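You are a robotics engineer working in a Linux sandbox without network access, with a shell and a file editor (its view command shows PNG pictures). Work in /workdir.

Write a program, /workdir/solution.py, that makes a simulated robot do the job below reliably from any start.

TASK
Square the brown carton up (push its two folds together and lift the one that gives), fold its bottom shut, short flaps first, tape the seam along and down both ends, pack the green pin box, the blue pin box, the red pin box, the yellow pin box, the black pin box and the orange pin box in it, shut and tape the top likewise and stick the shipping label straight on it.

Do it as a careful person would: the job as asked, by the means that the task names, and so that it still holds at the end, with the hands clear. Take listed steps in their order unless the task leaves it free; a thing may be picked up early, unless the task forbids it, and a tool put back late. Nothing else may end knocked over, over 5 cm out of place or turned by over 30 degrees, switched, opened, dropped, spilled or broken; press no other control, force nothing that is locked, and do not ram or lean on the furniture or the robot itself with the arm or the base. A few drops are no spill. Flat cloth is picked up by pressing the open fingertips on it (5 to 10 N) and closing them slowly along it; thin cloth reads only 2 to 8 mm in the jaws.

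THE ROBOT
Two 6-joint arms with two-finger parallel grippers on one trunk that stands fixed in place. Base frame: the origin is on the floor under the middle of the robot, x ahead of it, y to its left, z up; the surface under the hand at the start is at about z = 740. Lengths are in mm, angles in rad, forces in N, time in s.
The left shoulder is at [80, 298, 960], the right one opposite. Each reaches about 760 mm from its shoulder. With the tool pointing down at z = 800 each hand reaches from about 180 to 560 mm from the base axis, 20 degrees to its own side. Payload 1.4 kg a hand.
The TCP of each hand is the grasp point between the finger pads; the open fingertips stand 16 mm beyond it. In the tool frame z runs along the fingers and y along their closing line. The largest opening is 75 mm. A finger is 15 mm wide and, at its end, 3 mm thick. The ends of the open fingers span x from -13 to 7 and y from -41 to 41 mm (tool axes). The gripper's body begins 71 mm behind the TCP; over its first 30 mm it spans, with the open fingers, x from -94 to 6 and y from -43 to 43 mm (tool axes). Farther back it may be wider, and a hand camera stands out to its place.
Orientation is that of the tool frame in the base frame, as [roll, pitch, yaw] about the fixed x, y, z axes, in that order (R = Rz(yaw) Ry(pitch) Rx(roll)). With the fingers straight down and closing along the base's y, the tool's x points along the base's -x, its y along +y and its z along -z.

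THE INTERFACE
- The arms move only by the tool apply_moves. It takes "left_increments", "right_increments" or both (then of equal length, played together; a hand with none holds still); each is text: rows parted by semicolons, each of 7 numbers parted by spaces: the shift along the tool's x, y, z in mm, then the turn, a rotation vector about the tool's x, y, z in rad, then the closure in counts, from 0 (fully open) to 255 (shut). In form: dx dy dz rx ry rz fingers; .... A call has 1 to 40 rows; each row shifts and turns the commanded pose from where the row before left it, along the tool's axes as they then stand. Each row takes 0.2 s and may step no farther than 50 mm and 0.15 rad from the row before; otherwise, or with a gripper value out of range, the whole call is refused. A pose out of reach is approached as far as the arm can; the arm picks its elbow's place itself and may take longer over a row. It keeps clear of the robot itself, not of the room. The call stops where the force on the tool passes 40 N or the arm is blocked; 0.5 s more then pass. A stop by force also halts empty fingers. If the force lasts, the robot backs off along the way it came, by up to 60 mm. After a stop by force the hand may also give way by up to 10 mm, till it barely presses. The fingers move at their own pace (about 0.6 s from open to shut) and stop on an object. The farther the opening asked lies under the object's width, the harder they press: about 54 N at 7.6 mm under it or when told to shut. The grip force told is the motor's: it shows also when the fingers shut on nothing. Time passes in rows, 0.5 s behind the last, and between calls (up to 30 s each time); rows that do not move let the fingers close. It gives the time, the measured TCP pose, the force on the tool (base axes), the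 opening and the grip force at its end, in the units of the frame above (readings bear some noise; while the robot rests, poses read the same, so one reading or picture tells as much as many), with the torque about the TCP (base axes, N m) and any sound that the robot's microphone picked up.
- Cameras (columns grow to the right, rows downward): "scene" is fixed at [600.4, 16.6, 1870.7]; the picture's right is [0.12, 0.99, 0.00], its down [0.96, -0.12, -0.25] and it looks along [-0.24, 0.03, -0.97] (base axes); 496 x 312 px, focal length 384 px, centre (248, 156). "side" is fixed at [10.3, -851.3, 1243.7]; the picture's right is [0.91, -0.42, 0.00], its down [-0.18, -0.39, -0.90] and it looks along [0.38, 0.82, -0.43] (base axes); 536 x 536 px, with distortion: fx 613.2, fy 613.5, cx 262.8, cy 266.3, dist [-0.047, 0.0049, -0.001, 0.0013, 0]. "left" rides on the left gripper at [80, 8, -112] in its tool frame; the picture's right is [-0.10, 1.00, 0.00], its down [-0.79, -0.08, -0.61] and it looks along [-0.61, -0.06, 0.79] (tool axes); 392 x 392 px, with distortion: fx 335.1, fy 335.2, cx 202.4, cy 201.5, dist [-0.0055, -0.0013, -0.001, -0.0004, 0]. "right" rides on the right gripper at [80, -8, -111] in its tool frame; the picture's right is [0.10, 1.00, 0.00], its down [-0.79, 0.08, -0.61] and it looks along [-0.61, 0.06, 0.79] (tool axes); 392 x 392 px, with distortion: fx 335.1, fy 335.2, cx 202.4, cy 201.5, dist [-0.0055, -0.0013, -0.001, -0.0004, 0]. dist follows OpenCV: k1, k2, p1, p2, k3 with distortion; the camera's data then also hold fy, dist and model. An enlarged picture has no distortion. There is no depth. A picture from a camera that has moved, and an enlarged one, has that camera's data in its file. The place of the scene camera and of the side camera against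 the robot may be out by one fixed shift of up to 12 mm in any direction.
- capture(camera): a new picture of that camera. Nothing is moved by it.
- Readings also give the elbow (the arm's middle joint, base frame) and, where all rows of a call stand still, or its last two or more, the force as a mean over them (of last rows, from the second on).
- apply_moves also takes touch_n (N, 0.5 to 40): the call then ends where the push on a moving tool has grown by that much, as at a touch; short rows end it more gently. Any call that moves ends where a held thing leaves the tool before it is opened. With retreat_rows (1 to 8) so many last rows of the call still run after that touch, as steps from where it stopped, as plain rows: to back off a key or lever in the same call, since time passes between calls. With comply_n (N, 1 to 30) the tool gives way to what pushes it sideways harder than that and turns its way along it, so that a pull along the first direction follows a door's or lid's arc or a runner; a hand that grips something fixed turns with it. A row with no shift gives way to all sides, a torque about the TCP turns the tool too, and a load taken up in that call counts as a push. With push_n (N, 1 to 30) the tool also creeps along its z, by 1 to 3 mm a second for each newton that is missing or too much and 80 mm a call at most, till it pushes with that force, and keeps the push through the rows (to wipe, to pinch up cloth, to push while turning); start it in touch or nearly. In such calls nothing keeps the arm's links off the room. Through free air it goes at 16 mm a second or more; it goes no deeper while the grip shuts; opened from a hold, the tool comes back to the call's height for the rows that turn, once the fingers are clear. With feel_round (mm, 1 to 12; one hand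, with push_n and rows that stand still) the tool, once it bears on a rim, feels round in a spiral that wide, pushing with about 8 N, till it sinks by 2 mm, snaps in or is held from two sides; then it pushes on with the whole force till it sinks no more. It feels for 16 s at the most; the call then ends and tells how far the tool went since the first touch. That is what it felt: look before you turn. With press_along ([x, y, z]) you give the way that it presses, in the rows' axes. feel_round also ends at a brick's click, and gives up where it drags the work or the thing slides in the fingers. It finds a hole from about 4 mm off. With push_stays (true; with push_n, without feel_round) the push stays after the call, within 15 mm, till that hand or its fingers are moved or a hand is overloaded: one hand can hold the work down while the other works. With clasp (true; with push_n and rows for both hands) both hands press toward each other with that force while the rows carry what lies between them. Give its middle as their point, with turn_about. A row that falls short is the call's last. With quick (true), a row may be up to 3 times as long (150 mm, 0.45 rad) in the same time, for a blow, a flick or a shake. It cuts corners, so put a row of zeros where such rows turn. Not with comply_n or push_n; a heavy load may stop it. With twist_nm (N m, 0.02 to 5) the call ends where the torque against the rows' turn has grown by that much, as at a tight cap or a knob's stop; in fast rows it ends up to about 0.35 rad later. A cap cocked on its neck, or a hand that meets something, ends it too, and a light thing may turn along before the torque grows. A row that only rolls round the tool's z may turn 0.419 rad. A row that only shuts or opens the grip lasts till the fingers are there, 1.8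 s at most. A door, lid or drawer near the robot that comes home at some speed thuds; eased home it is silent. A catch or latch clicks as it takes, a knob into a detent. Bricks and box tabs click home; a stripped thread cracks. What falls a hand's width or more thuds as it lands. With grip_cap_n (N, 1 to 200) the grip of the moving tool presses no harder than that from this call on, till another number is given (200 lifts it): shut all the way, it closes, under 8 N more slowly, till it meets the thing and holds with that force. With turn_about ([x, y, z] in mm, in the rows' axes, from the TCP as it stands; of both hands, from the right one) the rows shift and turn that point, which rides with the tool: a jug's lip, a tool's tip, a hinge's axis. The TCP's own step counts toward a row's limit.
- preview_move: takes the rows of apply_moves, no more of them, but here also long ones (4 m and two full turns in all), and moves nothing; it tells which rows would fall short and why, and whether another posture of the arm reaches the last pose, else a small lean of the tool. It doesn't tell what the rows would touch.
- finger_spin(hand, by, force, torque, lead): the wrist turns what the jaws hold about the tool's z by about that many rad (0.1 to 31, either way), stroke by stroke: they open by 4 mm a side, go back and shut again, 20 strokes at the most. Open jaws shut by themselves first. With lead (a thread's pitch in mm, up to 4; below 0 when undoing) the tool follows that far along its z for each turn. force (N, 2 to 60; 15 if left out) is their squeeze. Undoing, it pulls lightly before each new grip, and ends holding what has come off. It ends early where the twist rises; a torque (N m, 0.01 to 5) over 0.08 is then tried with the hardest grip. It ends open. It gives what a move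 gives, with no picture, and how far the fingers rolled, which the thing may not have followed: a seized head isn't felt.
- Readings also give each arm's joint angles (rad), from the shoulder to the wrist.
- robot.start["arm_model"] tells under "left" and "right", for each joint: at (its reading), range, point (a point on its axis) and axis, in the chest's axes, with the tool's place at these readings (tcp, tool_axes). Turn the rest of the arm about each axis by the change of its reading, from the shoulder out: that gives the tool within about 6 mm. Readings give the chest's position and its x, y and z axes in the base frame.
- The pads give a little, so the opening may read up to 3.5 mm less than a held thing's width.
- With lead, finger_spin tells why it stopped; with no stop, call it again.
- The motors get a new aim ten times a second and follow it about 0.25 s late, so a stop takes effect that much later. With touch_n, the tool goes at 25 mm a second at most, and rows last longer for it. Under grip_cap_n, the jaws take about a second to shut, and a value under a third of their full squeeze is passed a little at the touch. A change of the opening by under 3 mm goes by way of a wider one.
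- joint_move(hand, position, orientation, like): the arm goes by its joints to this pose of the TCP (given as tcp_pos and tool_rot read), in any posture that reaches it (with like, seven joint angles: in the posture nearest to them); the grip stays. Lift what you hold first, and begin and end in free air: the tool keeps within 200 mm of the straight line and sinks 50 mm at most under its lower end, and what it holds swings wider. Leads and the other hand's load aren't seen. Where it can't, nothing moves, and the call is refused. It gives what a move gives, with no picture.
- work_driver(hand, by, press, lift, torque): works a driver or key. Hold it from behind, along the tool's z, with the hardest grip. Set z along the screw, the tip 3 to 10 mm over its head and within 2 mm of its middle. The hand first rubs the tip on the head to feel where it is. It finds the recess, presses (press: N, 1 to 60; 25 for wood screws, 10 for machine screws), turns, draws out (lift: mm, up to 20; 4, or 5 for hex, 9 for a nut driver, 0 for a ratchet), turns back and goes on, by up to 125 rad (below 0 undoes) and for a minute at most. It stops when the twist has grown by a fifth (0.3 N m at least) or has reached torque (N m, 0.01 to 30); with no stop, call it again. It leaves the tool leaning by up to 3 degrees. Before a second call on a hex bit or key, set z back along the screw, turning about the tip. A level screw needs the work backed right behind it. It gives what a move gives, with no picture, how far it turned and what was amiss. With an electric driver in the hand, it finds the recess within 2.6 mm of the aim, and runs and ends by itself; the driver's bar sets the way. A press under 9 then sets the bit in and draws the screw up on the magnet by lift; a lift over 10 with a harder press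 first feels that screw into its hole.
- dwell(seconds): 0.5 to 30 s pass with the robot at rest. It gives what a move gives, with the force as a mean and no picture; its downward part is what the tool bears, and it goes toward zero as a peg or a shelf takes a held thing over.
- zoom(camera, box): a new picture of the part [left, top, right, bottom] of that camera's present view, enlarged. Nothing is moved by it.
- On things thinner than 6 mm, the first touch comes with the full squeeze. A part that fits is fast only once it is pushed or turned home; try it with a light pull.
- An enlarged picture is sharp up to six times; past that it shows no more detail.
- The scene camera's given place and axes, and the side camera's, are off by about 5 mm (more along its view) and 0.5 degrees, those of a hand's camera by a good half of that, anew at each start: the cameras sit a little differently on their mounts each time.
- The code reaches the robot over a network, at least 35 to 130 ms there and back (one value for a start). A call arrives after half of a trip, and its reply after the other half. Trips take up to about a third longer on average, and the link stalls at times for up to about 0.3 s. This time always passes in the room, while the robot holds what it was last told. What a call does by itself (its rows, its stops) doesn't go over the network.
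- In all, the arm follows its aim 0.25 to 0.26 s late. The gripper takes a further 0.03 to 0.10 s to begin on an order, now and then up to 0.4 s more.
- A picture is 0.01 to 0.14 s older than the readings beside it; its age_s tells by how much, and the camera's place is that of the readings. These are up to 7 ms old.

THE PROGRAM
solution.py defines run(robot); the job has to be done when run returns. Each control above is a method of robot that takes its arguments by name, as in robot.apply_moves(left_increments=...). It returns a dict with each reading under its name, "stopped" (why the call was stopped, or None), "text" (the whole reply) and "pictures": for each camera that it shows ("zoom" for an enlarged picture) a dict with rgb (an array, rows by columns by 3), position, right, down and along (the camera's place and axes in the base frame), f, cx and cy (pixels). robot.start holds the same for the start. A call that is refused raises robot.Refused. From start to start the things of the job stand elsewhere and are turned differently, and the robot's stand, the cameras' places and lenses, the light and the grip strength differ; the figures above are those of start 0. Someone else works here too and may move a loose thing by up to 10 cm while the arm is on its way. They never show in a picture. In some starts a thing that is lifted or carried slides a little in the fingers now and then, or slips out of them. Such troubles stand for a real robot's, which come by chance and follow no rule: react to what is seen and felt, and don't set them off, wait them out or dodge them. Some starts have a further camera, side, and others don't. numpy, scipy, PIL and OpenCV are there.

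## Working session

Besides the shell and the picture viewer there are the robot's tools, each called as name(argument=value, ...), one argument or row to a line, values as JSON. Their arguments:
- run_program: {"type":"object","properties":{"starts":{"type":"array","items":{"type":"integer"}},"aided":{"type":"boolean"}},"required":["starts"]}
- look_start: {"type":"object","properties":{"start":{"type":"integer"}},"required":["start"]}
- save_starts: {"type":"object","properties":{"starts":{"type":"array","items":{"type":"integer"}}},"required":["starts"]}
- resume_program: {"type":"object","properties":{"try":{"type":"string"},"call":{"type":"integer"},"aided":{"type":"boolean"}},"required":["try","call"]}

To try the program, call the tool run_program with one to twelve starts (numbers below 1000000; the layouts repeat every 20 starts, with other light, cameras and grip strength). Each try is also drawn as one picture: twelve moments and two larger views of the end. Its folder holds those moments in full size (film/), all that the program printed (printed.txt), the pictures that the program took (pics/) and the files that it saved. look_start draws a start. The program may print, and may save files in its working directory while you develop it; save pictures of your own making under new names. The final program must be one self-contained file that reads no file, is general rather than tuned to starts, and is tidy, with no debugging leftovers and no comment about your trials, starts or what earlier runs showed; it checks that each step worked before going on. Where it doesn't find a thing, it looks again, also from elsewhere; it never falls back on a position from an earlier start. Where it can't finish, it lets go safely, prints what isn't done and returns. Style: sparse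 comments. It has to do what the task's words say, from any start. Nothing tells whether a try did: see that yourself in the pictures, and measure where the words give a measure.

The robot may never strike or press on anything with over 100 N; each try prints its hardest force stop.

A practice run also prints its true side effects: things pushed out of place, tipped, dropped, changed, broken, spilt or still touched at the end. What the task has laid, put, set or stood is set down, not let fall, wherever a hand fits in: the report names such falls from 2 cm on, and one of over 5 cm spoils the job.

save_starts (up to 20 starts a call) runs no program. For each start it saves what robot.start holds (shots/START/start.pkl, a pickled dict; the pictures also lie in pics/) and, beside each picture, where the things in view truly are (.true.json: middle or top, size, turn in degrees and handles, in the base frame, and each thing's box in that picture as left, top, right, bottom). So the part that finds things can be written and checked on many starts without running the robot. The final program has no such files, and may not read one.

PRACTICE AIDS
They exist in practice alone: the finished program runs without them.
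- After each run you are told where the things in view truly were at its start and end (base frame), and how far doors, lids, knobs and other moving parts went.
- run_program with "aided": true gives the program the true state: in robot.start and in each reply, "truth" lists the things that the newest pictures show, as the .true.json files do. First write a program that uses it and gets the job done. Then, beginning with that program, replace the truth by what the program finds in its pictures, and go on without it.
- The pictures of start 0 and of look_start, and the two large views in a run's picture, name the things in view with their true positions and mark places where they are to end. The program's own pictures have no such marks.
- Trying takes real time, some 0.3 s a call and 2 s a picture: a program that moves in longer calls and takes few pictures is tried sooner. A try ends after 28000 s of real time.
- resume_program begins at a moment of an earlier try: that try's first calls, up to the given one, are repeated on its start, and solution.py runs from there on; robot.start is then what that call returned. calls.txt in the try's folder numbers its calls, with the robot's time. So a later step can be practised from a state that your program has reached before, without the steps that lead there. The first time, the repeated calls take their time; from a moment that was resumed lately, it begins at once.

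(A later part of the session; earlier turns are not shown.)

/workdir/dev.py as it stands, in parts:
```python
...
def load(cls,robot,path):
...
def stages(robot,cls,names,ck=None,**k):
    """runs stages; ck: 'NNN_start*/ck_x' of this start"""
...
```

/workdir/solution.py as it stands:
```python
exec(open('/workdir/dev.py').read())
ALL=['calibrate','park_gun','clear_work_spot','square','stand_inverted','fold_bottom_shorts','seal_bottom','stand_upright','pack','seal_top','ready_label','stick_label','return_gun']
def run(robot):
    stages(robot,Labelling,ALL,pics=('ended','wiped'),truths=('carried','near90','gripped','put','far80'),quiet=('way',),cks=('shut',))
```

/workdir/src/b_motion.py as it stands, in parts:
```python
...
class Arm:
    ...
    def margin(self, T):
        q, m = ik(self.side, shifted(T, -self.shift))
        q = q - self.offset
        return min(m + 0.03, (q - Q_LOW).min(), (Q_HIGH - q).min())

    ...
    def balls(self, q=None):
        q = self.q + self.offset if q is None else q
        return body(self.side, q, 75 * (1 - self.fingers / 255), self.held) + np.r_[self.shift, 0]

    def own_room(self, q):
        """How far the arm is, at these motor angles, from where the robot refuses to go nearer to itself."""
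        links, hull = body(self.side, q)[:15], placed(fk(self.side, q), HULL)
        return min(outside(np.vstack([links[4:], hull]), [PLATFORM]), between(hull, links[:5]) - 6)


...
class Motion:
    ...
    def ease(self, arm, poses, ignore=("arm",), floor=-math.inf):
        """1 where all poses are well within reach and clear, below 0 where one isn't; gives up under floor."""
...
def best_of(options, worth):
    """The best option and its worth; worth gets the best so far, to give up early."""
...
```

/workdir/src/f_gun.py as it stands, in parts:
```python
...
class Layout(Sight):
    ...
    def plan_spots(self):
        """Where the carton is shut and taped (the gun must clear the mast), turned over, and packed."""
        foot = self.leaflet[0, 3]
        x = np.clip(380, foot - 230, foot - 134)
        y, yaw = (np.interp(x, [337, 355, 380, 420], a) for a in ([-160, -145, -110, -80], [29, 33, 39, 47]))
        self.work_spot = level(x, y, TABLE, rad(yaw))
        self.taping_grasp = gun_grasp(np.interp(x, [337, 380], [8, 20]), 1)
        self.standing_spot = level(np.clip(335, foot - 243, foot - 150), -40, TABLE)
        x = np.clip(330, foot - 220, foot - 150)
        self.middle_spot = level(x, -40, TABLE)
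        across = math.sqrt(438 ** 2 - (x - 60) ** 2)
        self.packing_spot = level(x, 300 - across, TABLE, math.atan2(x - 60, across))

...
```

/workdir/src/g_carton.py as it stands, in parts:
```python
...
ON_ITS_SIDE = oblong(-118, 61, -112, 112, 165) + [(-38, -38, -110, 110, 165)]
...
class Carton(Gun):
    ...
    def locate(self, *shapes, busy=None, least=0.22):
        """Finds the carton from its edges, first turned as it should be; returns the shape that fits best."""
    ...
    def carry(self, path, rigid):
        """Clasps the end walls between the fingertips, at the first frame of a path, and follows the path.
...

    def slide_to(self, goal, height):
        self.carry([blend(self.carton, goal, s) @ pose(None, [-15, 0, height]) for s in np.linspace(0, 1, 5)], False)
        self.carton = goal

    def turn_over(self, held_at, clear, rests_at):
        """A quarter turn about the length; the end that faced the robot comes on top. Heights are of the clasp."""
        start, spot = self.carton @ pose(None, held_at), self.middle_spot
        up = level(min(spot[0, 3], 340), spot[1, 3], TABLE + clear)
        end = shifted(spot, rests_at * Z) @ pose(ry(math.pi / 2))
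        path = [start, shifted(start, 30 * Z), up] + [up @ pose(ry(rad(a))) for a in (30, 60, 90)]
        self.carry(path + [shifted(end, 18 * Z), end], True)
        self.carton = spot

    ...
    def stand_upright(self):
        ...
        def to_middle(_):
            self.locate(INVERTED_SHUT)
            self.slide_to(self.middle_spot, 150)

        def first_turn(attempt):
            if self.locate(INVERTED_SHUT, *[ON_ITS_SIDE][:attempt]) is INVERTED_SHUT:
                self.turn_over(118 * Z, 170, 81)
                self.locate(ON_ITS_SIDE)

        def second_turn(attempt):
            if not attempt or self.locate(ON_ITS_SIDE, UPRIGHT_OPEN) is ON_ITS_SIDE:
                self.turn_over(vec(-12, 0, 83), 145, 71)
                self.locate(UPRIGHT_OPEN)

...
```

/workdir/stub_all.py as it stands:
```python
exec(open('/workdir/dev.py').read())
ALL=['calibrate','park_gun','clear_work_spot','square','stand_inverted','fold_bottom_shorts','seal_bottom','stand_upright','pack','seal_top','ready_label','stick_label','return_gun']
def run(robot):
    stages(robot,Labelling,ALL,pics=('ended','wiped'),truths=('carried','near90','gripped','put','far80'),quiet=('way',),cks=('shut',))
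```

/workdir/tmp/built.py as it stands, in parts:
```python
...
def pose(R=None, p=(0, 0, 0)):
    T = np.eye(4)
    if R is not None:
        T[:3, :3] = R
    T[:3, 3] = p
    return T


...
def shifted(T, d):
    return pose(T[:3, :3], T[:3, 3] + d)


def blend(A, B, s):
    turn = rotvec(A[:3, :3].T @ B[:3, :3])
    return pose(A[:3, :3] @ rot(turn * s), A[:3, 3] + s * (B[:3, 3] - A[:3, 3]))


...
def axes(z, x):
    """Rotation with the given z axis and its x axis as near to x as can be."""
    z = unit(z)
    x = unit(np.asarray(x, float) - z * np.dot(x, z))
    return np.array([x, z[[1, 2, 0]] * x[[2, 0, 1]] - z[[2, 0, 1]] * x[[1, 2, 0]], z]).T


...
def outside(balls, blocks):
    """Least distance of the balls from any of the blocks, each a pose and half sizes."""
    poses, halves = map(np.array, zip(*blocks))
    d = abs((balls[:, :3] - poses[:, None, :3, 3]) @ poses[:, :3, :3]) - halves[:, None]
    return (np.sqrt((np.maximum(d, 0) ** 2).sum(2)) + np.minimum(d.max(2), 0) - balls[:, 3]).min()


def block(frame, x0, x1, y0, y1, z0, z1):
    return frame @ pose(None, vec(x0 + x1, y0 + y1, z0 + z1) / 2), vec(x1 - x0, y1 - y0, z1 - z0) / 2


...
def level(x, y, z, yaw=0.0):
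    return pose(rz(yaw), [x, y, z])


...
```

```bash
cd /workdir && cat > tmp/t2.py <<'E'
exec(open('/workdir/dev.py').read())
def hand(arm, option, M, out=0.0, up=0.0):
    lean, pitch, roll = rad(option)
    R = ry(-pitch) @ axes(arm.side * Y * math.cos(lean) - Z * math.sin(lean), -X) @ rz(roll)
    return shifted(M @ tip([0, -arm.side * (113 + out), 0], R[:, 2], R[:, 0]), up * Z)
def turn(j,x0,x1,held,clear,rest,y=-40,why=False):
    start=level(x0,y,740)@pose(None,held);spot=level(x1,y,740)
    end = shifted(spot, rest * Z) @ pose(ry(math.pi / 2))
    xs=np.linspace(min(start[0,3],340),min(x1,340),4)
    path = [start, shifted(start, 30 * Z)] + [level(x,y,740+clear) @ pose(ry(rad(a))) for x,a in zip(xs,(0,30, 60, 90))]+[shifted(end,18*Z),end]
    out=[]
    for arm in (j.L,j.R):
        def poses(o): return [hand(arm,o,M,*a) for M in (path[0],path[-1]) for a in ((22,),(36,30))]+[hand(arm,o,M) for M in path]
        o,e=best_of(itertools.product((35,27,45,55,20),range(30,91,5),(0,)),lambda o,f:j.ease(arm,poses(o),('arm','carton'),f))
        out.append(round(float(e),2));P=poses(o)
        if why: print('  ',arm.name,o,'marg',[round(float(arm.margin(T)),2) for T in P],'own',np.round([arm.own_room(arm.ik(T)-arm.offset) for T in P]),{n:round(min(outside(arm.balls(arm.ik(T))[4:],b) for T in P)) for n,b in j.blocks.items() if n!='carton' and min(outside(arm.balls(arm.ik(T))[4:],b) for T in P)<25})
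    return out
if __name__=='__main__':
  j=load(Labelling,None,'065_start109/ck_seal_bottom');j.L.fingers=j.R.fingers=255
  for x0,x1 in ((322,322),(335,322),(335,335),(345,345),(345,305)): print('first',x0,x1,turn(j,x0,x1,118*Z,170,81,why=True))
  for x0,x1,hx in ((322,322,-12),(322,300,-12),(322,300,0),(335,300,0),(335,300,-12),(350,300,-12),(350,300,0),(335,280,0),(335,300,8)): print('second',x0,x1,hx,turn(j,x0,x1,vec(hx,0,83),145,59-hx,why=True))
E
python3 tmp/t2.py
```

```text
   left (27, 60, 0) marg [0.08, 0.1, 0.37, 0.38, 0.09, 0.13, 0.16, 0.44, 0.48, 0.36, 0.36, 0.36] own [ 41.  41.  95. 109.  40.  40.  44.  66. 111. 113. 105.  96.] {'leaflet': 7}
   right (35, 55, 0) marg [0.2, 0.28, 0.33, 0.21, 0.16, 0.21, 0.25, 0.58, 0.59, 0.15, 0.36, 0.4] own [ 37.  37.  96.  83.  37.  37.  43.  77.  88.  72.  95. 101.] {'gun': 13}
first 322 322 [0.28, 0.51]
   left (27, 60, 0) marg [0.14, 0.15, 0.37, 0.38, 0.13, 0.17, 0.2, 0.47, 0.48, 0.36, 0.36, 0.36] own [ 54.  54.  95. 109.  53.  53.  57.  72. 113. 113. 105.  96.] {'leaflet': 7}
   right (27, 65, 0) marg [0.23, 0.25, 0.47, 0.33, 0.2, 0.21, 0.24, 0.42, 0.45, 0.32, 0.48, 0.48] own [ 72.  71. 102.  89.  72.  71.  71.  69.  91.  77. 101. 102.] {'gun': 12}
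first 335 322 [0.35, 0.59]
   left (35, 65, 0) marg [0.04, 0.06, 0.51, 0.52, 0.05, 0.1, 0.13, 0.46, 0.64, 0.5, 0.5, 0.5] own [ 42.  43. 112. 121.  41.  41.  46.  73. 124. 123. 122. 113.] {'leaflet': 1}
   right (27, 65, 0) marg [0.23, 0.25, 0.44, 0.3, 0.2, 0.21, 0.24, 0.42, 0.45, 0.29, 0.47, 0.47] own [ 72.  71. 109.  93.  72.  71.  71.  72.  98.  83. 106. 114.] {'gun': 12}
first 335 335 [0.03, 0.6]
   left (55, 70, 0) marg [-0.01, 0.0, 0.74, 0.61, 0.05, 0.08, 0.11, 0.51, 0.94, 0.48, 0.71, 0.77] own [ 22.  23. 140. 133.  21.  22.  27.  81. 145. 133. 150. 140.] {'leaflet': 4}
   right (27, 70, 0) marg [0.23, 0.24, 0.5, 0.35, 0.2, 0.21, 0.21, 0.41, 0.44, 0.36, 0.47, 0.47] own [ 83.  86. 115. 102.  74.  86.  81.  73. 103.  88. 115. 115.] {'gun': 22}
first 345 345 [-0.03, 0.66]
   left (27, 55, 0) marg [0.21, 0.24, 0.35, 0.37, 0.23, 0.25, 0.27, 0.51, 0.46, 0.34, 0.34, 0.34] own [ 61.  62.  88.  99.  60.  60.  61.  77. 112. 105.  99.  89.] {'leaflet': 16}
   right (27, 65, 0) marg [0.27, 0.26, 0.51, 0.37, 0.24, 0.25, 0.26, 0.41, 0.45, 0.35, 0.48, 0.48] own [82. 81. 86. 82. 82. 81. 76. 67. 83. 70. 92. 86.] {'gun': 16}
first 345 305 [0.71, 0.79]
   left (27, 55, 0) marg [-0.07, 0.07, 0.36, 0.37, -0.11, 0.09, 0.12, 0.41, 0.46, 0.34, 0.34, 0.34] own [ 26.  26.  99. 111.  25.  25.  25.  48.  96. 115. 108. 100.] {'leaflet': -3}
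   right (45, 50, 0) marg [0.08, 0.15, 0.24, 0.14, 0.07, 0.11, 0.18, 0.63, 0.63, 0.1, 0.25, 0.29] own [ 9.  9. 93. 81.  9.  9. 17. 69. 92. 77. 92. 98.] {'gun': 22}
second 322 322 -12 [-0.38, 0.18]
   left (35, 50, 0) marg [0.06, 0.07, 0.46, 0.48, 0.09, 0.1, 0.15, 0.47, 0.57, 0.43, 0.43, 0.43] own [ 11.  11. 102. 102.  10.   9.  19.  63. 111. 107. 108. 102.] {'leaflet': 6}
   right (27, 65, 0) marg [0.15, 0.2, 0.52, 0.41, 0.11, 0.1, 0.12, 0.41, 0.45, 0.44, 0.48, 0.48] own [51. 46. 78. 83. 43. 47. 47. 35. 75. 74. 86. 78.] {'table': 10, 'gun': 10}
second 322 300 -12 [0.2, 0.33]
   left (35, 55, 0) marg [0.06, 0.06, 0.47, 0.49, 0.04, 0.1, 0.14, 0.44, 0.6, 0.45, 0.45, 0.45] own [ 24.  25.  88. 103.  23.  23.  26.  58. 105. 110.  98.  89.] {'table': 24, 'leaflet': 8}
   right (45, 50, 0) marg [0.13, 0.19, 0.34, 0.24, 0.12, 0.15, 0.22, 0.63, 0.65, 0.16, 0.35, 0.39] own [ 21.  21.  97.  83.  21.  21.  27.  70.  86.  72.  95. 101.] {'gun': 8}
second 322 300 0 [0.14, 0.39]
   left (35, 55, 0) marg [0.12, 0.11, 0.47, 0.49, 0.1, 0.15, 0.19, 0.48, 0.6, 0.45, 0.45, 0.45] own [ 37.  38.  88. 103.  37.  36.  38.  62. 107. 110.  98.  89.] {'table': 24, 'leaflet': 8}
   right (45, 50, 0) marg [0.18, 0.23, 0.34, 0.24, 0.17, 0.2, 0.26, 0.66, 0.64, 0.16, 0.35, 0.39] own [ 34.  34.  97.  83.  34.  34.  38.  78.  89.  72.  95. 101.] {'gun': 8}
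second 335 300 0 [0.32, 0.42]
   left (35, 50, 0) marg [0.11, 0.12, 0.46, 0.48, 0.14, 0.15, 0.2, 0.5, 0.57, 0.43, 0.43, 0.43] own [ 24.  24. 102. 102.  23.  23.  29.  67. 113. 107. 108. 102.] {'leaflet': 6}
   right (27, 65, 0) marg [0.19, 0.24, 0.52, 0.41, 0.16, 0.15, 0.17, 0.41, 0.45, 0.44, 0.48, 0.48] own [60. 59. 78. 83. 48. 60. 60. 43. 77. 74. 86. 78.] {'table': 10, 'gun': 10}
second 335 300 -12 [0.28, 0.49]
   left (35, 55, 0) marg [0.13, 0.13, 0.47, 0.49, 0.11, 0.16, 0.2, 0.48, 0.6, 0.45, 0.45, 0.45] own [ 40.  41.  94. 104.  40.  39.  41.  63. 108. 110. 104.  95.] {'leaflet': 13}
   right (45, 50, 0) marg [0.19, 0.24, 0.31, 0.21, 0.18, 0.21, 0.27, 0.67, 0.64, 0.16, 0.32, 0.36] own [37. 37. 92. 78. 37. 37. 41. 80. 89. 72. 90. 97.] {'gun': 18}
second 350 300 -12 [0.36, 0.55]
   left (35, 55, 0) marg [0.17, 0.17, 0.47, 0.49, 0.15, 0.21, 0.2, 0.49, 0.6, 0.45, 0.45, 0.45] own [ 53.  53.  88. 103.  52.  52.  43.  64. 108. 110.  98.  89.] {'table': 24, 'leaflet': 8}
   right (45, 55, 0) marg [0.18, 0.22, 0.43, 0.32, 0.17, 0.19, 0.21, 0.6, 0.73, 0.24, 0.44, 0.49] own [ 50.  49.  99.  86.  50.  50.  41.  73.  90.  77.  97. 104.] {'gun': 20}
second 350 300 0 [0.42, 0.57]
   left (45, 50, 0) marg [0.13, 0.14, 0.6, 0.6, 0.16, 0.19, 0.25, 0.57, 0.74, 0.54, 0.57, 0.57] own [ 21.  22.  94.  92.  20.  21.  35.  81. 120.  92.  92.  93.] {'leaflet': 14}
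   right (27, 60, 0) marg [0.28, 0.27, 0.53, 0.42, 0.24, 0.24, 0.26, 0.42, 0.45, 0.42, 0.48, 0.48] own [69. 67. 63. 76. 69. 68. 67. 48. 75. 61. 71. 63.] {'table': 19, 'feeder': 15, 'gun': 12}
second 335 280 0 [0.42, 0.59]
   left (55, 60, 0) marg [0.05, 0.05, 0.76, 0.64, 0.11, 0.13, 0.18, 0.55, 0.91, 0.5, 0.75, 0.77] own [ 17.  17. 105. 121.  16.  15.  22.  75. 131. 120. 116. 106.] {'leaflet': 11}
   right (45, 55, 0) marg [0.15, 0.19, 0.45, 0.34, 0.14, 0.16, 0.21, 0.6, 0.73, 0.24, 0.46, 0.51] own [ 43.  42. 103.  89.  43.  43.  41.  73.  90.  77. 100. 107.] {'gun': 13}
second 335 300 8 [0.18, 0.47]
```

```bash
cd /workdir && cat > tmp/t3.py <<'E'
import sys;sys.path.insert(0,'tmp')
from t2 import *
import glob
fs=sorted(glob.glob('runs/06[0235]_*/ck_seal_bottom.pkl'),key=lambda f:int(f.split('start')[1].split('/')[0])%20)[int(sys.argv[1])::2]
for f in fs:
    j=load(Labelling,None,f[5:-4]);j.L.fingers=j.R.fingers=255
    foot=j.leaflet[0,3];m=j.middle_spot[0,3]
    far=np.clip(355,foot-220,foot-127);near=min(far,foot-170)
    print(f[5:17],int(f.split('start')[1].split('/')[0])%20,int(foot),int(m),int(far),int(near),'old',min(turn(j,m,m,118*Z,170,81)),min(turn(j,m-5,m,vec(-12,0,83),145,71)),'new',min(turn(j,far,near,118*Z,170,81)),min(turn(j,far-5,near,vec(-8,0,83),145,67)),'noslide',min(turn(j,near-5,near,vec(-8,0,83),145,67)),flush=True)
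E
(python3 tmp/t3.py 0 > tmp/o0 & python3 tmp/t3.py 1 > tmp/o1; wait); sort -k3,3n tmp/o0 tmp/o1; grep -n "middle_spot\|standing_spot\|packing_spot" src/[h-z]*.py
```

```text
062_start44/ 4 470 320 343 300 old 0.59 0.28 new 0.8 0.5 noslide -0.15
065_start84/ 4 470 320 343 300 old 0.57 0.26 new 0.81 0.48 noslide -0.21
065_start109 9 471 321 344 301 old 0.28 -0.37 new 0.71 0.28 noslide -0.18
062_start62/ 2 481 330 354 311 old 0.7 0.42 new 0.97 0.64 noslide 0.48
063_start62/ 2 481 330 354 311 old 0.71 0.43 new 0.96 0.65 noslide 0.46
063_start70/ 10 486 330 355 316 old 0.68 0.31 new 0.84 0.58 noslide 0.25
065_start86/ 6 486 330 355 316 old 0.58 0.28 new 0.87 0.56 noslide 0.11
063_start66/ 6 487 330 355 317 old 0.57 0.27 new 0.87 0.56 noslide 0.11
065_start90/ 10 487 330 355 317 old 0.67 0.31 new 0.84 0.57 noslide 0.26
062_start55/ 15 490 330 355 320 old 0.66 0.3 new 0.82 0.61 noslide 0.1
063_start95/ 15 490 330 355 320 old 0.7 0.52 new 0.98 0.72 noslide 0.52
065_start94/ 14 499 330 355 329 old 0.59 0.14 new 0.77 0.35 noslide 0.19
063_start73/ 13 535 330 355 355 old 0.56 0.18 new 0.71 0.53 noslide 0.53
065_start92/ 12 538 330 355 355 old 0.53 0.46 new 0.74 0.55 noslide 0.55
063_start72/ 12 539 330 355 355 old 0.57 0.48 new 0.75 0.54 noslide 0.54
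065_start93/ 13 541 330 355 355 old 0.5 0.22 new 0.67 0.49 noslide 0.49
062_start65/ 5 542 330 355 355 old 0.53 0.43 new 0.81 0.63 noslide 0.63
062_start63/ 3 543 330 355 355 old 0.59 0.46 new 0.81 0.74 noslide 0.74
062_start67/ 7 548 330 355 355 old 0.67 0.41 new 0.65 0.63 noslide 0.63
065_start99/ 19 567 347 355 355 old 0.5 0.27 new 0.6 0.42 noslide 0.42
062_start59/ 19 568 348 355 355 old 0.5 0.26 new 0.58 0.4 noslide 0.4
062_start56/ 16 578 358 358 358 old 0.71 0.59 new 0.71 0.62 noslide 0.62
063_start76/ 16 579 359 359 359 old 0.77 0.57 new 0.77 0.61 noslide 0.61
065_start81/ 1 579 359 359 359 old 0.75 0.63 new 0.75 0.61 noslide 0.61
062_start61/ 1 581 361 361 361 old 0.81 0.69 new 0.81 0.73 noslide 0.73
065_start91/ 11 585 365 365 365 old 0.79 0.66 new 0.79 0.69 noslide 0.69
065_start100 0 589 369 369 369 old 0.74 0.6 new 0.74 0.64 noslide 0.64
062_start60/ 0 590 370 370 370 old 0.76 0.62 new 0.76 0.65 noslide 0.65
063_start78/ 18 590 370 370 370 old 0.68 0.56 new 0.68 0.56 noslide 0.56
063_start80/ 0 590 370 370 370 old 0.76 0.62 new 0.76 0.65 noslide 0.65
063_start68/ 8 592 372 372 372 old 0.76 0.6 new 0.76 0.64 noslide 0.64
065_start88/ 8 592 372 372 372 old 0.74 0.57 new 0.74 0.6 noslide 0.6
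063_start77/ 17 646 426 426 426 old 0.42 0.38 new 0.42 0.38 noslide 0.38
src/i_pack.py:159:        others = self.things(("table", name)) + [block(self.packing_spot, -130, 130, -160, 160, 0, 200)]
src/i_pack.py:178:        zones = [block(self.packing_spot, -83, 83, -113, 113, 0, 200), block(self.middle_spot, -90, 90, -140, 140, 0, 200)]
src/i_pack.py:245:            self.draw_to(self.packing_spot, UPRIGHT_OPEN, 3)
src/i_pack.py:255:        self.draw_to(self.packing_spot, UPRIGHT_OPEN)
src/j_label.py:97:        self.persist(lambda _: (self.locate(UPRIGHT_SHUT), self.slide_to(self.middle_spot, 65)))
```

```bash
cd /workdir && cat > tmp/e.py <<'E'
import sys;sys.path.insert(0,'.');from ed import *
sub('f_gun.py','''        self.middle_spot = level(x, -40, TABLE)
''','''        self.middle_spot = level(x, -40, TABLE)
        self.turning_spot = level(np.clip(355, foot - 220, foot - 127), -40, TABLE)
''')
sub('g_carton.py','''    def slide_to(self, goal, height):
        self.carry([blend(self.carton, goal, s) @ pose(None, [-15, 0, height]) for s in np.linspace(0, 1, 5)], False)
''','''    def slide_to(self, goal, height, ahead=-15):
        self.carry([blend(self.carton, goal, s) @ pose(None, [ahead, 0, height]) for s in np.linspace(0, 1, 5)], False)
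''','''    def turn_over(self, held_at, clear, rests_at):
        """A quarter turn about the length; the end that faced the robot comes on top. Heights are of the clasp."""
        start, spot = self.carton @ pose(None, held_at), self.middle_spot
        up = level(min(spot[0, 3], 340), spot[1, 3], TABLE + clear)
        end = shifted(spot, rests_at * Z) @ pose(ry(math.pi / 2))
        path = [start, shifted(start, 30 * Z), up] + [up @ pose(ry(rad(a))) for a in (30, 60, 90)]
        self.carry(path + [shifted(end, 18 * Z), end], True)
''','''    def turn_over(self, held_at, clear, rests_at, from_leaflet):
        """A quarter turn about the length; the end that faced the robot comes on top. Heights are of the clasp."""
        start, (x, y) = self.carton @ pose(None, held_at), self.turning_spot[:2, 3]
        spot = level(min(x, self.leaflet[0, 3] - from_leaflet), y, TABLE)
        end = shifted(spot, rests_at * Z) @ pose(ry(math.pi / 2))
        turn = np.linspace([min(start[0, 3], 340), 0], [min(spot[0, 3], 340), math.pi / 2], 4)
        path = [start, shifted(start, 30 * Z)] + [pose(ry(angle), [ahead, y, TABLE + clear]) for ahead, angle in turn]
        self.carry(path + [shifted(end, 18 * Z), end], True)
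''','''            self.slide_to(self.middle_spot, 150)
''','''            self.slide_to(self.turning_spot, 150)
''','''                self.turn_over(118 * Z, 170, 81)''','''                self.turn_over(118 * Z, 170, 81, 155)''',
'''                self.turn_over(vec(-12, 0, 83), 145, 71)
''','''                if self.carton[0, 3] < self.turning_spot[0, 3] - 20:
                    self.slide_to(self.turning_spot, 130, 5)
                    self.locate(ON_ITS_SIDE)
                self.turn_over(vec(-8, 0, 83), 145, 67, 170)
''')
sub('i_pack.py','block(self.middle_spot, -90, 90, -140, 140, 0, 200)','block(self.middle_spot, -110, 110, -140, 140, 0, 200)')
E
python3 tmp/e.py; cat src/i_pack.py src/j_label.py src/z_run.py; cat > solution.py <<'E'
exec(open('/workdir/stub_all.py').read())
def run(robot):
    stages(robot,Labelling,[lambda j:j.plan_spots(),'stand_upright'],'065_start109/ck_seal_bottom',pics=('clasped','carried'),quiet=('way',))
E
```

```text
BOX_WEIGHT = 2.3
# The fingertips' way into the carton (along, height, the hand's lean): gripper and camera only just pass the rim.
ENTRY = [(-5, 213, 20), (5, 125, 5), (6, 80, 0)]
# A place in the carton: the grasp (lean, the box's middle from the fingers) and the rest of the way.
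FAR = (18, -24), [(-13, 62, 0), (-24, 48, 8), (-39, 32, 18), (-41, 18, 18)]
NEAR = (4, 26), [(1, 60, 4), (1, 21, 4)]
UPPER = (0, 0), [(-12, 62, 0), (-9, 48, 0)]
UPPER_FAR = (18, 24), [(-13, 66, 0), (-25, 60, 8), (-39, 57, 18), (-40, 48, 18)]
ROW = [[FAR], [NEAR], [UPPER, UPPER_FAR]]


def box_grasp(lean, offset, sideways=0.0):
    """The tool in the frame of a box's lid; the camera is toward that frame's x."""
    return tip([-offset, 0, -19], rx(rad(sideways)) @ ry(rad(lean)) @ -Z, X)


def carrying_grasps(box):
    return [box_grasp(lean, offset, sideways) for sideways in (0, 12, -12, 22, -22) for offset in (0, 25, -25)
            for lean in (15, 0, 30, 45, -15) if abs(offset) < size_of(box)[0] / 2]


def box_balls(box):
    size = size_of(box)
    return np.array([[*(s * (size == 75) - size[2] / 2 * Z), 24] for s in (-18, 18)])


class Packing(Taping):
    def sees_lid(self, view, place, name):
        """Updates every box whose lid shows in the view."""
        found = find_boxes(view, place, (200, 200))
        for other, (_, box) in found.items():
            if other not in self.packed:
                self.set_box(other, box)
        self.lid_seen = name in found
        return self.lid_seen

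    def lid_shift(self, view, name):
        """The motion that takes a box's known place to where its lid shows, or None."""
        label = self.boxes[name] @ level(0, -6.5, 0)
        score, seen = fit_edges([view], BOX_EDGES, label, 14, spread_of(8, 2), 0.8)
        self.note("boxseen", score, inv(label) @ seen, view)
        return seen @ inv(label) if score > 0.4 else None

    def bare(self, view, name):
        """Leaves of a view only the open table and this box."""
        view.free &= view.shows([block(self.table, -332, 125, -260, 548, -1, 0)])
        view.free &= ~view.shows(self.things(("table", "wall", name)) + [PLATFORM])
        return view

    def examine(self, name, spot):
        """Sees from two sides which face a box lies on."""
        steep, slant = (self.view_from(self.L, spot, 300, tilts) for tilts in ((10, 25, 40), (45, 55)))
        if not self.sees_lid(steep, spot, name) or self.lid_shift(slant, name) is None:
            score, box = fit_tumbled([self.bare(view, name) for view in (steep, slant)], name, spot)
            self.note("tumbled", name, score, box, spot, [steep, slant])
            self.lid_seen = self.lid_seen and gap_between(box, self.boxes[name])[0] < 6
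            if not self.lid_seen and score > 0.35:
                self.set_box(name, box)
                return True
        return self.lid_seen

    def look_for_box(self, name, closely=False):
        """Round its last place, then all over the table, and last in the carton."""
        places = [vec(*self.on_table(x, y), TABLE + 30) for x, y in ((-130, 390), (-130, 120), (-250, 490), (0, 490))]
        if name in self.boxes:
            places.insert(0, self.boxes[name][:3, 3])
        for eye, place in itertools.product((None, self.L), places):
            view = self.look_at(place, 220, eye, 330)
            if self.sees_lid(view, place, name) and (not closely or self.in_carton(name)):
                return
            spot = self.boxes[name][:3, 3] if self.lid_seen else find_colour(self.bare(view, name), name)
            if spot is not None and self.examine(name, spot):
                return
        for eye in (None, self.L):
            view = self.look_at(at(self.carton, 60 * Z), 180, eye, 360)
            view.free &= view.shows([block(self.carton, -76, 76, -106, 106, 178, 179)])
            spot = find_colour(view, name)
            if spot is not None:
                return self.set_box(name, level(*spot))
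        raise Failed(f"the {name} pin box was not found")

    def look_at(self, place, reach, eye, distance):
        if eye:
            return self.view_from(eye, place, distance)
        self.park(self.L)
        return self.scene_view(place, reach)

    def in_carton(self, name):
        return outside(np.r_[self.boxes[name][:3, 3], 0][None], self.blocks["carton"]) < 5

    def pick_ease(self, name, box, H, floor=-math.inf):
        T = box @ H
        return self.ease(self.L, [T, shifted(T, 50 * Z)], ("arm", "table", name), floor)

    def pick_for(self, name, grasps):
        """The best of these grasps, with the box's frame turned to suit it, and its ease."""
        box = self.boxes[name]
        self.L.fingers = counts(size_of(box)[1] + 14)
        return best_of(itertools.product((box, box @ level(0, 0, 0, math.pi)), grasps),
                       lambda o, floor: self.pick_ease(name, *o, floor))

    def take_box(self, name, box, H):
        L, size = self.L, size_of(box)
        L.fingers = counts(size[1] + (16 if self.lid_seen else 22))
        self.travel({L: shifted(box @ H, 45 * Z)})
        self.settle(L)
        if self.lid_seen:
            shift = self.lid_shift(self.hand_view(L), name)
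            need(shift is not None, f"the {name} pin box is not where it was")
            box = shift @ box
        T = box @ H
        need(not self.move({L: [shifted(T, 28 * Z), T]}, step=15, touch_n=15), f"the hand met something over the {name} pin box")
        self.settle(L, tries=1)
        self.grip(L, 0)
        need(self.holds(L, size[1] + 2, 6.5), f"the {name} pin box was missed")
        self.blocks.pop(name, None)
        self.carried = name, box, H
        L.held, L.loads["weight"] = placed(inv(H), box_balls(box)), (BOX_WEIGHT * Z, at(inv(H), -size[2] / 2 * Z))
        self.move({L: shifted(T, 50 * Z)}, step=20)
        self.note("gripped", name, L.gap)
        need(self.holds(L, size[1] - 1), f"the {name} pin box slipped from the fingers")

    def let_go_box(self, play):
        L = self.L
        L.loads, L.held, self.carried = {}, None, None
        self.move({L: L.aim}, rest=1)
        self.grip(L, L.gap + play)

    def withdraw(self, *arms):
        """A box that is still in the hand goes back where it was; one that fell is sought under the hand."""
        L = self.L
        if L in arms and self.carried:
            name, box, H = self.carried
            if self.holds(L, size_of(box)[1] - 1):
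                self.rise(L, max(20, TABLE + 225 - L.now[2, 3]))
                succeeds(self.set_down, box @ H)
                self.set_box(name, box)
            else:
                self.boxes[name] = level(*L.now[:2, 3], TABLE + 30)
        self.carried = None
        super().withdraw(*arms)

    def set_down(self, T):
        L = self.L
        self.travel({L: shifted(T, 50 * Z)})
        self.move({L: shifted(T, 12 * Z)}, step=15)
        self.settle(L, tries=2)
        self.move({L: T}, step=5)
        need(L.now[2, 3] < T[2, 3] + 18, "something lies where the pin box is to go")
        self.let_go_box(15)
        self.move({L: shifted(T, 50 * Z)})

    def restage(self, name, grasps, then, turn=np.eye(4)):
        """Takes a box with one of the grasps to a free place that suits the grasp then; turn: the face to come on top."""
        (box, H), ease = self.pick_for(name, grasps)
        height = -2 * at(inv(turn), -size_of(box)[2] / 2 * Z)[2]
        others = self.things(("table", name)) + [block(self.packing_spot, -130, 130, -160, 160, 0, 200)]

        def worth(place, floor):
            value = min(1.0, (outside(placed(place, box_balls(place)), others) - 10) / 25,
                        self.inside_table(place[None, :3, 3]) / 50)
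            for G in (inv(turn) @ H, then):
                if value > floor:
                    value = min(value, self.pick_ease(name, place, G, floor))
            return value

        spots = [self.on_table(x, y) for y in range(520, 240, -35) for x in range(-290, 60, 35)]
        place, room = best_of([level(x, y, TABLE + height, math.atan2(300 - y, 60 - x) + rad(yaw))
                               for yaw in (0, 40, -40, 80, -80) for x, y in spots], worth)
        self.note("clasp", "restage", name, ease, room, place)
        self.take_box(name, box, H)
        self.set_down(place @ inv(turn) @ H)
        self.set_box(name, place)

    def clear_work_spot(self):
        zones = [block(self.packing_spot, -83, 83, -113, 113, 0, 200), block(self.middle_spot, -110, 110, -140, 140, 0, 200)]

        def step(name, attempt):
            self.look_for_box(name, attempt > 0)
            if outside(placed(self.boxes[name], box_balls(self.boxes[name])), zones) < 25:
                self.restage(name, carrying_grasps(self.boxes[name]), box_grasp(*NEAR[0]))

        for name in COLOURS:
            if name not in self.boxes:
                succeeds(self.look_for_box, name)
        for name, box in list(self.boxes.items()):
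            if outside(placed(box, box_balls(box)), zones) < 25:
                self.persist(lambda attempt: step(name, attempt), 4)

    def ready_box(self, name, grasps, closely):
        """Sees to it that a box lies flat where one of the grasps can take it, unless it is in the carton."""
        moved = False
        for _ in range(7):
            self.look_for_box(name, closely)
            box = self.boxes[name]
            length, _, height = size_of(box)
            if self.in_carton(name) or height == 30 and (moved or self.pick_for(name, grasps)[1] > 0.15):
                return
            if outside(placed(box, box_balls(box)), self.blocks["carton"]) < 70 and self.pick_for(
                    name, carrying_grasps(box))[1] < 0.05:
                self.draw_to(self.work_spot, UPRIGHT_OPEN)
            quarter = pose(ry(-math.pi / 2), [-length / 2, 0, -height / 2])
            turning = [quarter @ box_grasp(lean, -8) for lean in (45, 38)]
            if height > 30 and self.pick_for(name, turning)[1] > 0.1:
                self.restage(name, turning, grasps[0], quarter)
            else:
                self.restage(name, carrying_grasps(box), grasps[0] if height == 30 else turning[0])
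            moved, closely = height == 30, not self.lid_seen
        raise Failed(f"the {name} pin box could not be laid flat")

    def put_in(self, across, stations, tolerance):
        L = self.L
        way = [self.carton @ tip([across * np.interp(z, [80, 213], [1, 0.5]), v, z],
                                 ry(-across / 600) @ rx(-rad(lean)) @ -Z, Y) for v, z, lean in ENTRY + stations]
        self.travel({L: way[0]})
        self.settle(L)
        try:
            self.move({L: way[1:3]}, step=20)
            self.settle(L, tolerance=2.5, tries=1)
            self.move({L: way[3:]}, step=6, turn=0.05, touch_n=15)
            off = abs(at(inv(self.carton) @ way[-1], TIP) - L.where(self.carton))
            self.note("put", at(inv(self.carton) @ way[-1], TIP) - L.where(self.carton), L.force)
            need((off < tolerance).all(), "the pin box does not go into its place")
            if off[2] > 11:
                L.last = None
            self.let_go_box(7.5)
        finally:
            above = [T for T in way if T[2, 3] > L.now[2, 3] + 4]
            succeeds(self.move, {L: above[::-1] or way[:1]}, 20)

    def pack_box(self, name, rows, attempt):
        """rows: the places that are still free in each row of the carton, the next one first."""
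        lower = max(map(len, rows.values())) > 1
        ready = [across for across, row in rows.items() if row and (len(row) > 1) == lower]
        options = [(across, *way) for across in ([ready[attempt % len(ready)]] if attempt else ready) for way in rows[across][0]]
        grasps = [box_grasp(*o[1]) for o in options]
        self.ready_box(name, grasps, attempt > 0)
        if self.in_carton(name):
            across = min(ready, key=lambda x: abs(x - at(inv(self.carton), self.boxes[name][:3, 3])[0]))
            self.blocks.pop(name)
            self.crowded = True
        else:
            self.draw_to(self.packing_spot, UPRIGHT_OPEN, 3)
            (box, H), _ = self.pick_for(name, grasps)
            across, _, stations = next(o for o, G in zip(options, grasps) if G is H)
            self.take_box(name, box, H)
            tolerance = vec(18, 28, 74 - stations[-1][1]) if self.crowded or attempt > 3 else vec(11, 11 if lower else 24, 11)
            self.put_in(across, stations, tolerance + attempt)
        del rows[across][0]
        self.packed.append(name)

    def pack(self):
        self.draw_to(self.packing_spot, UPRIGHT_OPEN)
        rows = {across: list(ROW) for across in (30, -30)}
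        for name in COLOURS:
            self.persist(lambda attempt: self.pack_box(name, rows, attempt), 7)


LABEL_ACROSS, LAYING_PITCH = -34.0, 28
LABEL_BALLS = np.array([[x, 0, z, 22] for x in (-20, 20) for z in (45, 90)], float)


def label_hand(frame, y, z, pitch, swing):
    """The fingers one above the other, pitched down along the label's length and swung within its plane."""
    R = rx(-rad(pitch)) @ rz(rad(swing))
    return frame @ tip([0.7 * swing, y, z], R @ Y, -R @ X)


def peeling(label, pitch, swing):
    at_end = label_hand(label, -43, -4, pitch, swing)
    return [at_end @ pose(None, -back * Z) for back in (40, 22, 0)] + [
        label_hand(label, y, z, pitch, swing) for y, z in ((-38, 6), (-46, 20), (-52, 55), (-45, 115))]


class Labelling(Packing):
    def look_for_label(self):
        middle = self.label[:3, 3]
        self.park(self.R)
        self.set_label(self.seek("label", find_label, middle, (160, 160), [self.scene_view(middle, 220)]))

    def label_pinch(self):
        """The pitch and swing with which the right hand best gets at the label, and how easily."""
        def worth(option, floor):
            cost = (option[0] - 45) / 50 + abs(option[1]) / 60
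            return min(0.7, self.ease(self.R, peeling(self.label, *option), ("arm", "label", "feeder"), floor + cost)) - cost

        self.R.fingers = counts(30)
        return best_of(itertools.product((45, 52, 60), (0, 8, -8, 15, -15, 22)), worth)

    def take_label(self):
        """Pinches the end that juts out of the feeder and peels the label off."""
        R = self.R
        self.look_for_label()
        (pitch, swing), ease = self.label_pinch()
        self.note("clasp", pitch, swing, ease)
        poses = peeling(self.label, pitch, swing)
        self.travel({R: poses[0]})
        self.move({R: poses[1]})
        self.settle(R)
        self.move({R: poses[2]}, step=8)
        self.settle(R, tolerance=1.2)
        self.note("at end", R.where(self.label), R.force)
        self.move({R: poses[3]}, step=4)
        self.grip(R, 0)
        self.note("pinched", R.where(self.label), R.force, R.gap)
        self.move({R: poses[4:]}, step=7)
        R.held = LABEL_BALLS
        return swing

    def on_label(self, top, v, z):
        return top @ tip([0, v, z], vec(0, -0.6, -1), Y)

    def dab(self, top, *places):
        """Presses the label on with the left fingertips; wiping would drag it."""
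        L = self.L
        L.fingers = counts(40)
        if L.where(top)[2] > 20:
            self.travel({L: self.on_label(top, places[0], 50)})
            self.settle(L)
        for v in places:
            L.push()
            self.move({L: [self.on_label(top, y, z) for y, z in ((L.where(top)[1], 16), (v, 16), (v, 4))]}, step=12)
            L.push(-7 * Z)
            self.move({L: self.on_label(top, v, 2)}, rest=2)

    def lay_label(self, top, swing):
        """Lays the free end on first; the left fingers hold it down while the right ones let go."""
        R = self.R

        def right(*places):
            return [label_hand(top, y, z, LAYING_PITCH, swing) for y, z in places]

        self.travel({R: right((-20, 110))[0]})
        feeder = self.label[:3, 3]
        need(find_label(self.scene_view(feeder, 220), feeder, (100, 100)) is None, "the label stayed on its feeder")
        self.move({R: right((-18, 80))})
        self.settle(R)
        self.move({R: right((-18, 58), (-28, 36), (-36, 18), (-40, 9))}, step=5, rest=2)
        R.held = None
        self.note("lying", R.where(top), R.force)
        self.dab(top, 42, 24, 8)
        self.note("pressed", self.L.where(top))
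        self.grip(R, 10)
        self.move({R: right((-62, 10), (-90, 12), (-130, 60))}, step=6)
        self.move({R: right((-165, 115))})

    def label_on(self, top):
        score, label = fit_edges([self.scene_view(top[:3, 3], 160)], LABEL_EDGES, top, 30, spread_of(12, 1), 1.0)
        self.note("label", score, inv(top) @ label)
        return label if score > 0.42 else None

    def ready_label(self):
        self.persist(lambda _: (self.locate(UPRIGHT_SHUT), self.slide_to(self.middle_spot, 65)))
        self.look_for_label()
        parked, ease = self.gun, self.label_pinch()[1]
        self.set_gun(self.gun_home)
        in_the_way = self.label_pinch()[1] > ease + 0.15
        self.set_gun(parked)
        if in_the_way:
            self.return_gun()

    def stick_label(self):
        def place():
            self.locate(UPRIGHT_SHUT)
            return self.carton @ pose(None, [LABEL_ACROSS, 0, HINGE_UPRIGHT + 3])

        def step(attempt):
            top = place()
            lying = self.label_on(top) if attempt else None
            if lying is None:
                self.lay_label(top, self.take_label())
                self.dab(top, -6, -20, -34, -48)
            else:
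                self.dab(lying, *(np.linspace(42, -46, 6) + 2 * attempt))
            self.L.push()
            self.move({self.L: shifted(self.L.aim, 45 * Z)})
            self.note("wiped")

        self.persist(step, 4)
        del self.blocks["label"]
        top = place()
        lying = self.label_on(top)
        need(lying is not None and gap_between(top, lying)[1] < rad(6), "the label does not lie straight on the carton")

    def return_gun(self):
        if self.gun_home is not None and max(np.divide(gap_between(self.gun, self.gun_home), (42, 0.2))) > 1:
            self.move_gun(self.handy_spot(self.gun_home, (0, 10, 20, 30)))


def run(robot):
    job = Labelling(robot)
    steps = [("look over the table", job.calibrate), ("lay the tape gun ready", job.park_gun),
             ("make room for the carton", job.clear_work_spot), ("square the carton up", job.square),
             ("stand it bottom up", job.stand_inverted), ("fold the bottom's short flaps", job.fold_bottom_shorts),
             ("shut and tape the bottom", job.seal_bottom), ("stand the carton upright", job.stand_upright),
             ("pack the pin boxes", job.pack), ("shut and tape the top", job.seal_top),
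             ("turn the carton for the label", job.ready_label), ("stick the label on", job.stick_label)]
    for k, (_, step) in enumerate(steps):
        try:
            step()
        except (Failed, robot.Refused) as trouble:
            print(f"Stopped: {trouble}. Not done: {'; '.join(name for name, _ in steps[k:])}.")
            job.withdraw(job.R, job.L)
            break
    try:
        job.return_gun()
    except (Failed, robot.Refused) as trouble:
        print(f"Stopped: {trouble}. Not done: put the tape gun back.")
    job.withdraw(job.R, job.L)
```

resume_program(
  try="065_start109",
  call=257,
  aided=true,
)

```text
start 109: the program ran to its end; ended at 543 s after 71 calls; force stops 0; side effects: none; picture: runs/066_start109/film.png
truly, at the start (base frame, mm): brown carton middle [302.0, 130.0, 742.0], turned -90.0 degrees; pin box middle [315.0, 465.0, 755.0], turned -4.0 degrees; brown carton inside top [260.0, 130.0, 823.0], turned -90.0 degrees; pin box middle [385.0, 287.0, 755.0], turned 0.0 degrees; pin box middle [436.0, 457.0, 755.0], turned 110.0 degrees; pin box middle [298.0, 385.0, 755.0], turned 14.0 degrees; pin box middle [250.0, 300.0, 755.0], turned -20.0 degrees; pin box middle [521.0, 387.0, 755.0], turned -75.0 degrees; shipping label middle [246.0, -429.0, 815.0], turned -80.0 degrees; brown carton back wall middle [301.0, -30.0, 751.0], turned to 178.0 degrees (shut 90.0, open 0.0); brown carton back bottom flap middle [212.0, -29.0, 751.0], turned to 0.0 degrees (shut 90.0, open 0.0); brown carton right wall middle [301.0, -60.0, 745.0], turned to 2.0 degrees (shut 90.0, open 0.0); brown carton right bottom flap middle [216.0, -59.0, 745.0], turned to -0.0 degrees (shut 90.0, open 0.0); brown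 carton back top flap middle [390.0, -30.0, 751.0], turned to 0.0 degrees (shut 90.0, open 0.0); brown carton right top flap middle [386.0, -60.0, 745.0], turned to -0.0 degrees (shut 90.0, open 0.0); brown carton front bottom flap middle [213.0, 131.0, 742.0], turned to 0.0 degrees (shut 90.0, open 0.0)
truly, at the end (base frame, mm): brown carton middle [375.0, -46.0, 790.0], turned -93.0 degrees; pin box middle [315.0, 465.0, 755.0], turned -4.0 degrees; brown carton inside top [293.0, -41.0, 748.0], turned -93.0 degrees; pin box middle [385.0, 287.0, 755.0], turned 0.0 degrees; pin box middle [436.0, 457.0, 755.0], turned 110.0 degrees; pin box middle [298.0, 385.0, 755.0], turned 14.0 degrees; pin box middle [250.0, 300.0, 755.0], turned -20.0 degrees; pin box middle [521.0, 387.0, 755.0], turned -75.0 degrees; shipping label middle [246.0, -429.0, 815.0], turned -80.0 degrees; label feeder middle [271.0, -425.0, 777.0], turned -80.0 degrees; brown carton right top flap middle [287.0, -156.0, 875.0], turned to 0.1 degrees (shut 90.0, open 0.0); red tape gun middle [492.0, -440.0, 769.0], turned 73.0 degrees
truly, parts that move: brown carton back wall turns from 90 (shut) to 0 (open) degrees: 178 at the start, 45 to 178 on the way, 92.4 at the end; brown carton back bottom flap turns from 90 (shut) to 0 (open) degrees: 0 at the start, -18.4 to 90.5 on the way, 90.4 at the end; brown carton right wall turns from 90 (shut) to 0 (open) degrees: 2 at the start, 2 to 135 on the way, 87.6 at the end; brown carton right bottom flap turns from 90 (shut) to 0 (open) degrees: -0 at the start, -0 to 172 on the way, 92.6 at the end; brown carton back top flap turns from 90 (shut) to 0 (open) degrees: 0 at the start, 0 to 1.7 on the way, 1.7 at the end; brown carton right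 top flap turns from 90 (shut) to 0 (open) degrees: -0 at the start, -0 to 0.1 on the way, 0.1 at the end; brown carton front bottom flap turns from 90 (shut) to 0 (open) degrees: 0 at the start, -6.2 to 90.4 on the way, 90.2 at the end; brown carton left bottom flap turns from 90 (shut) to 0 (open) degrees: 0 at the start, 0 to 172 on the way, 90.3 at the end
```

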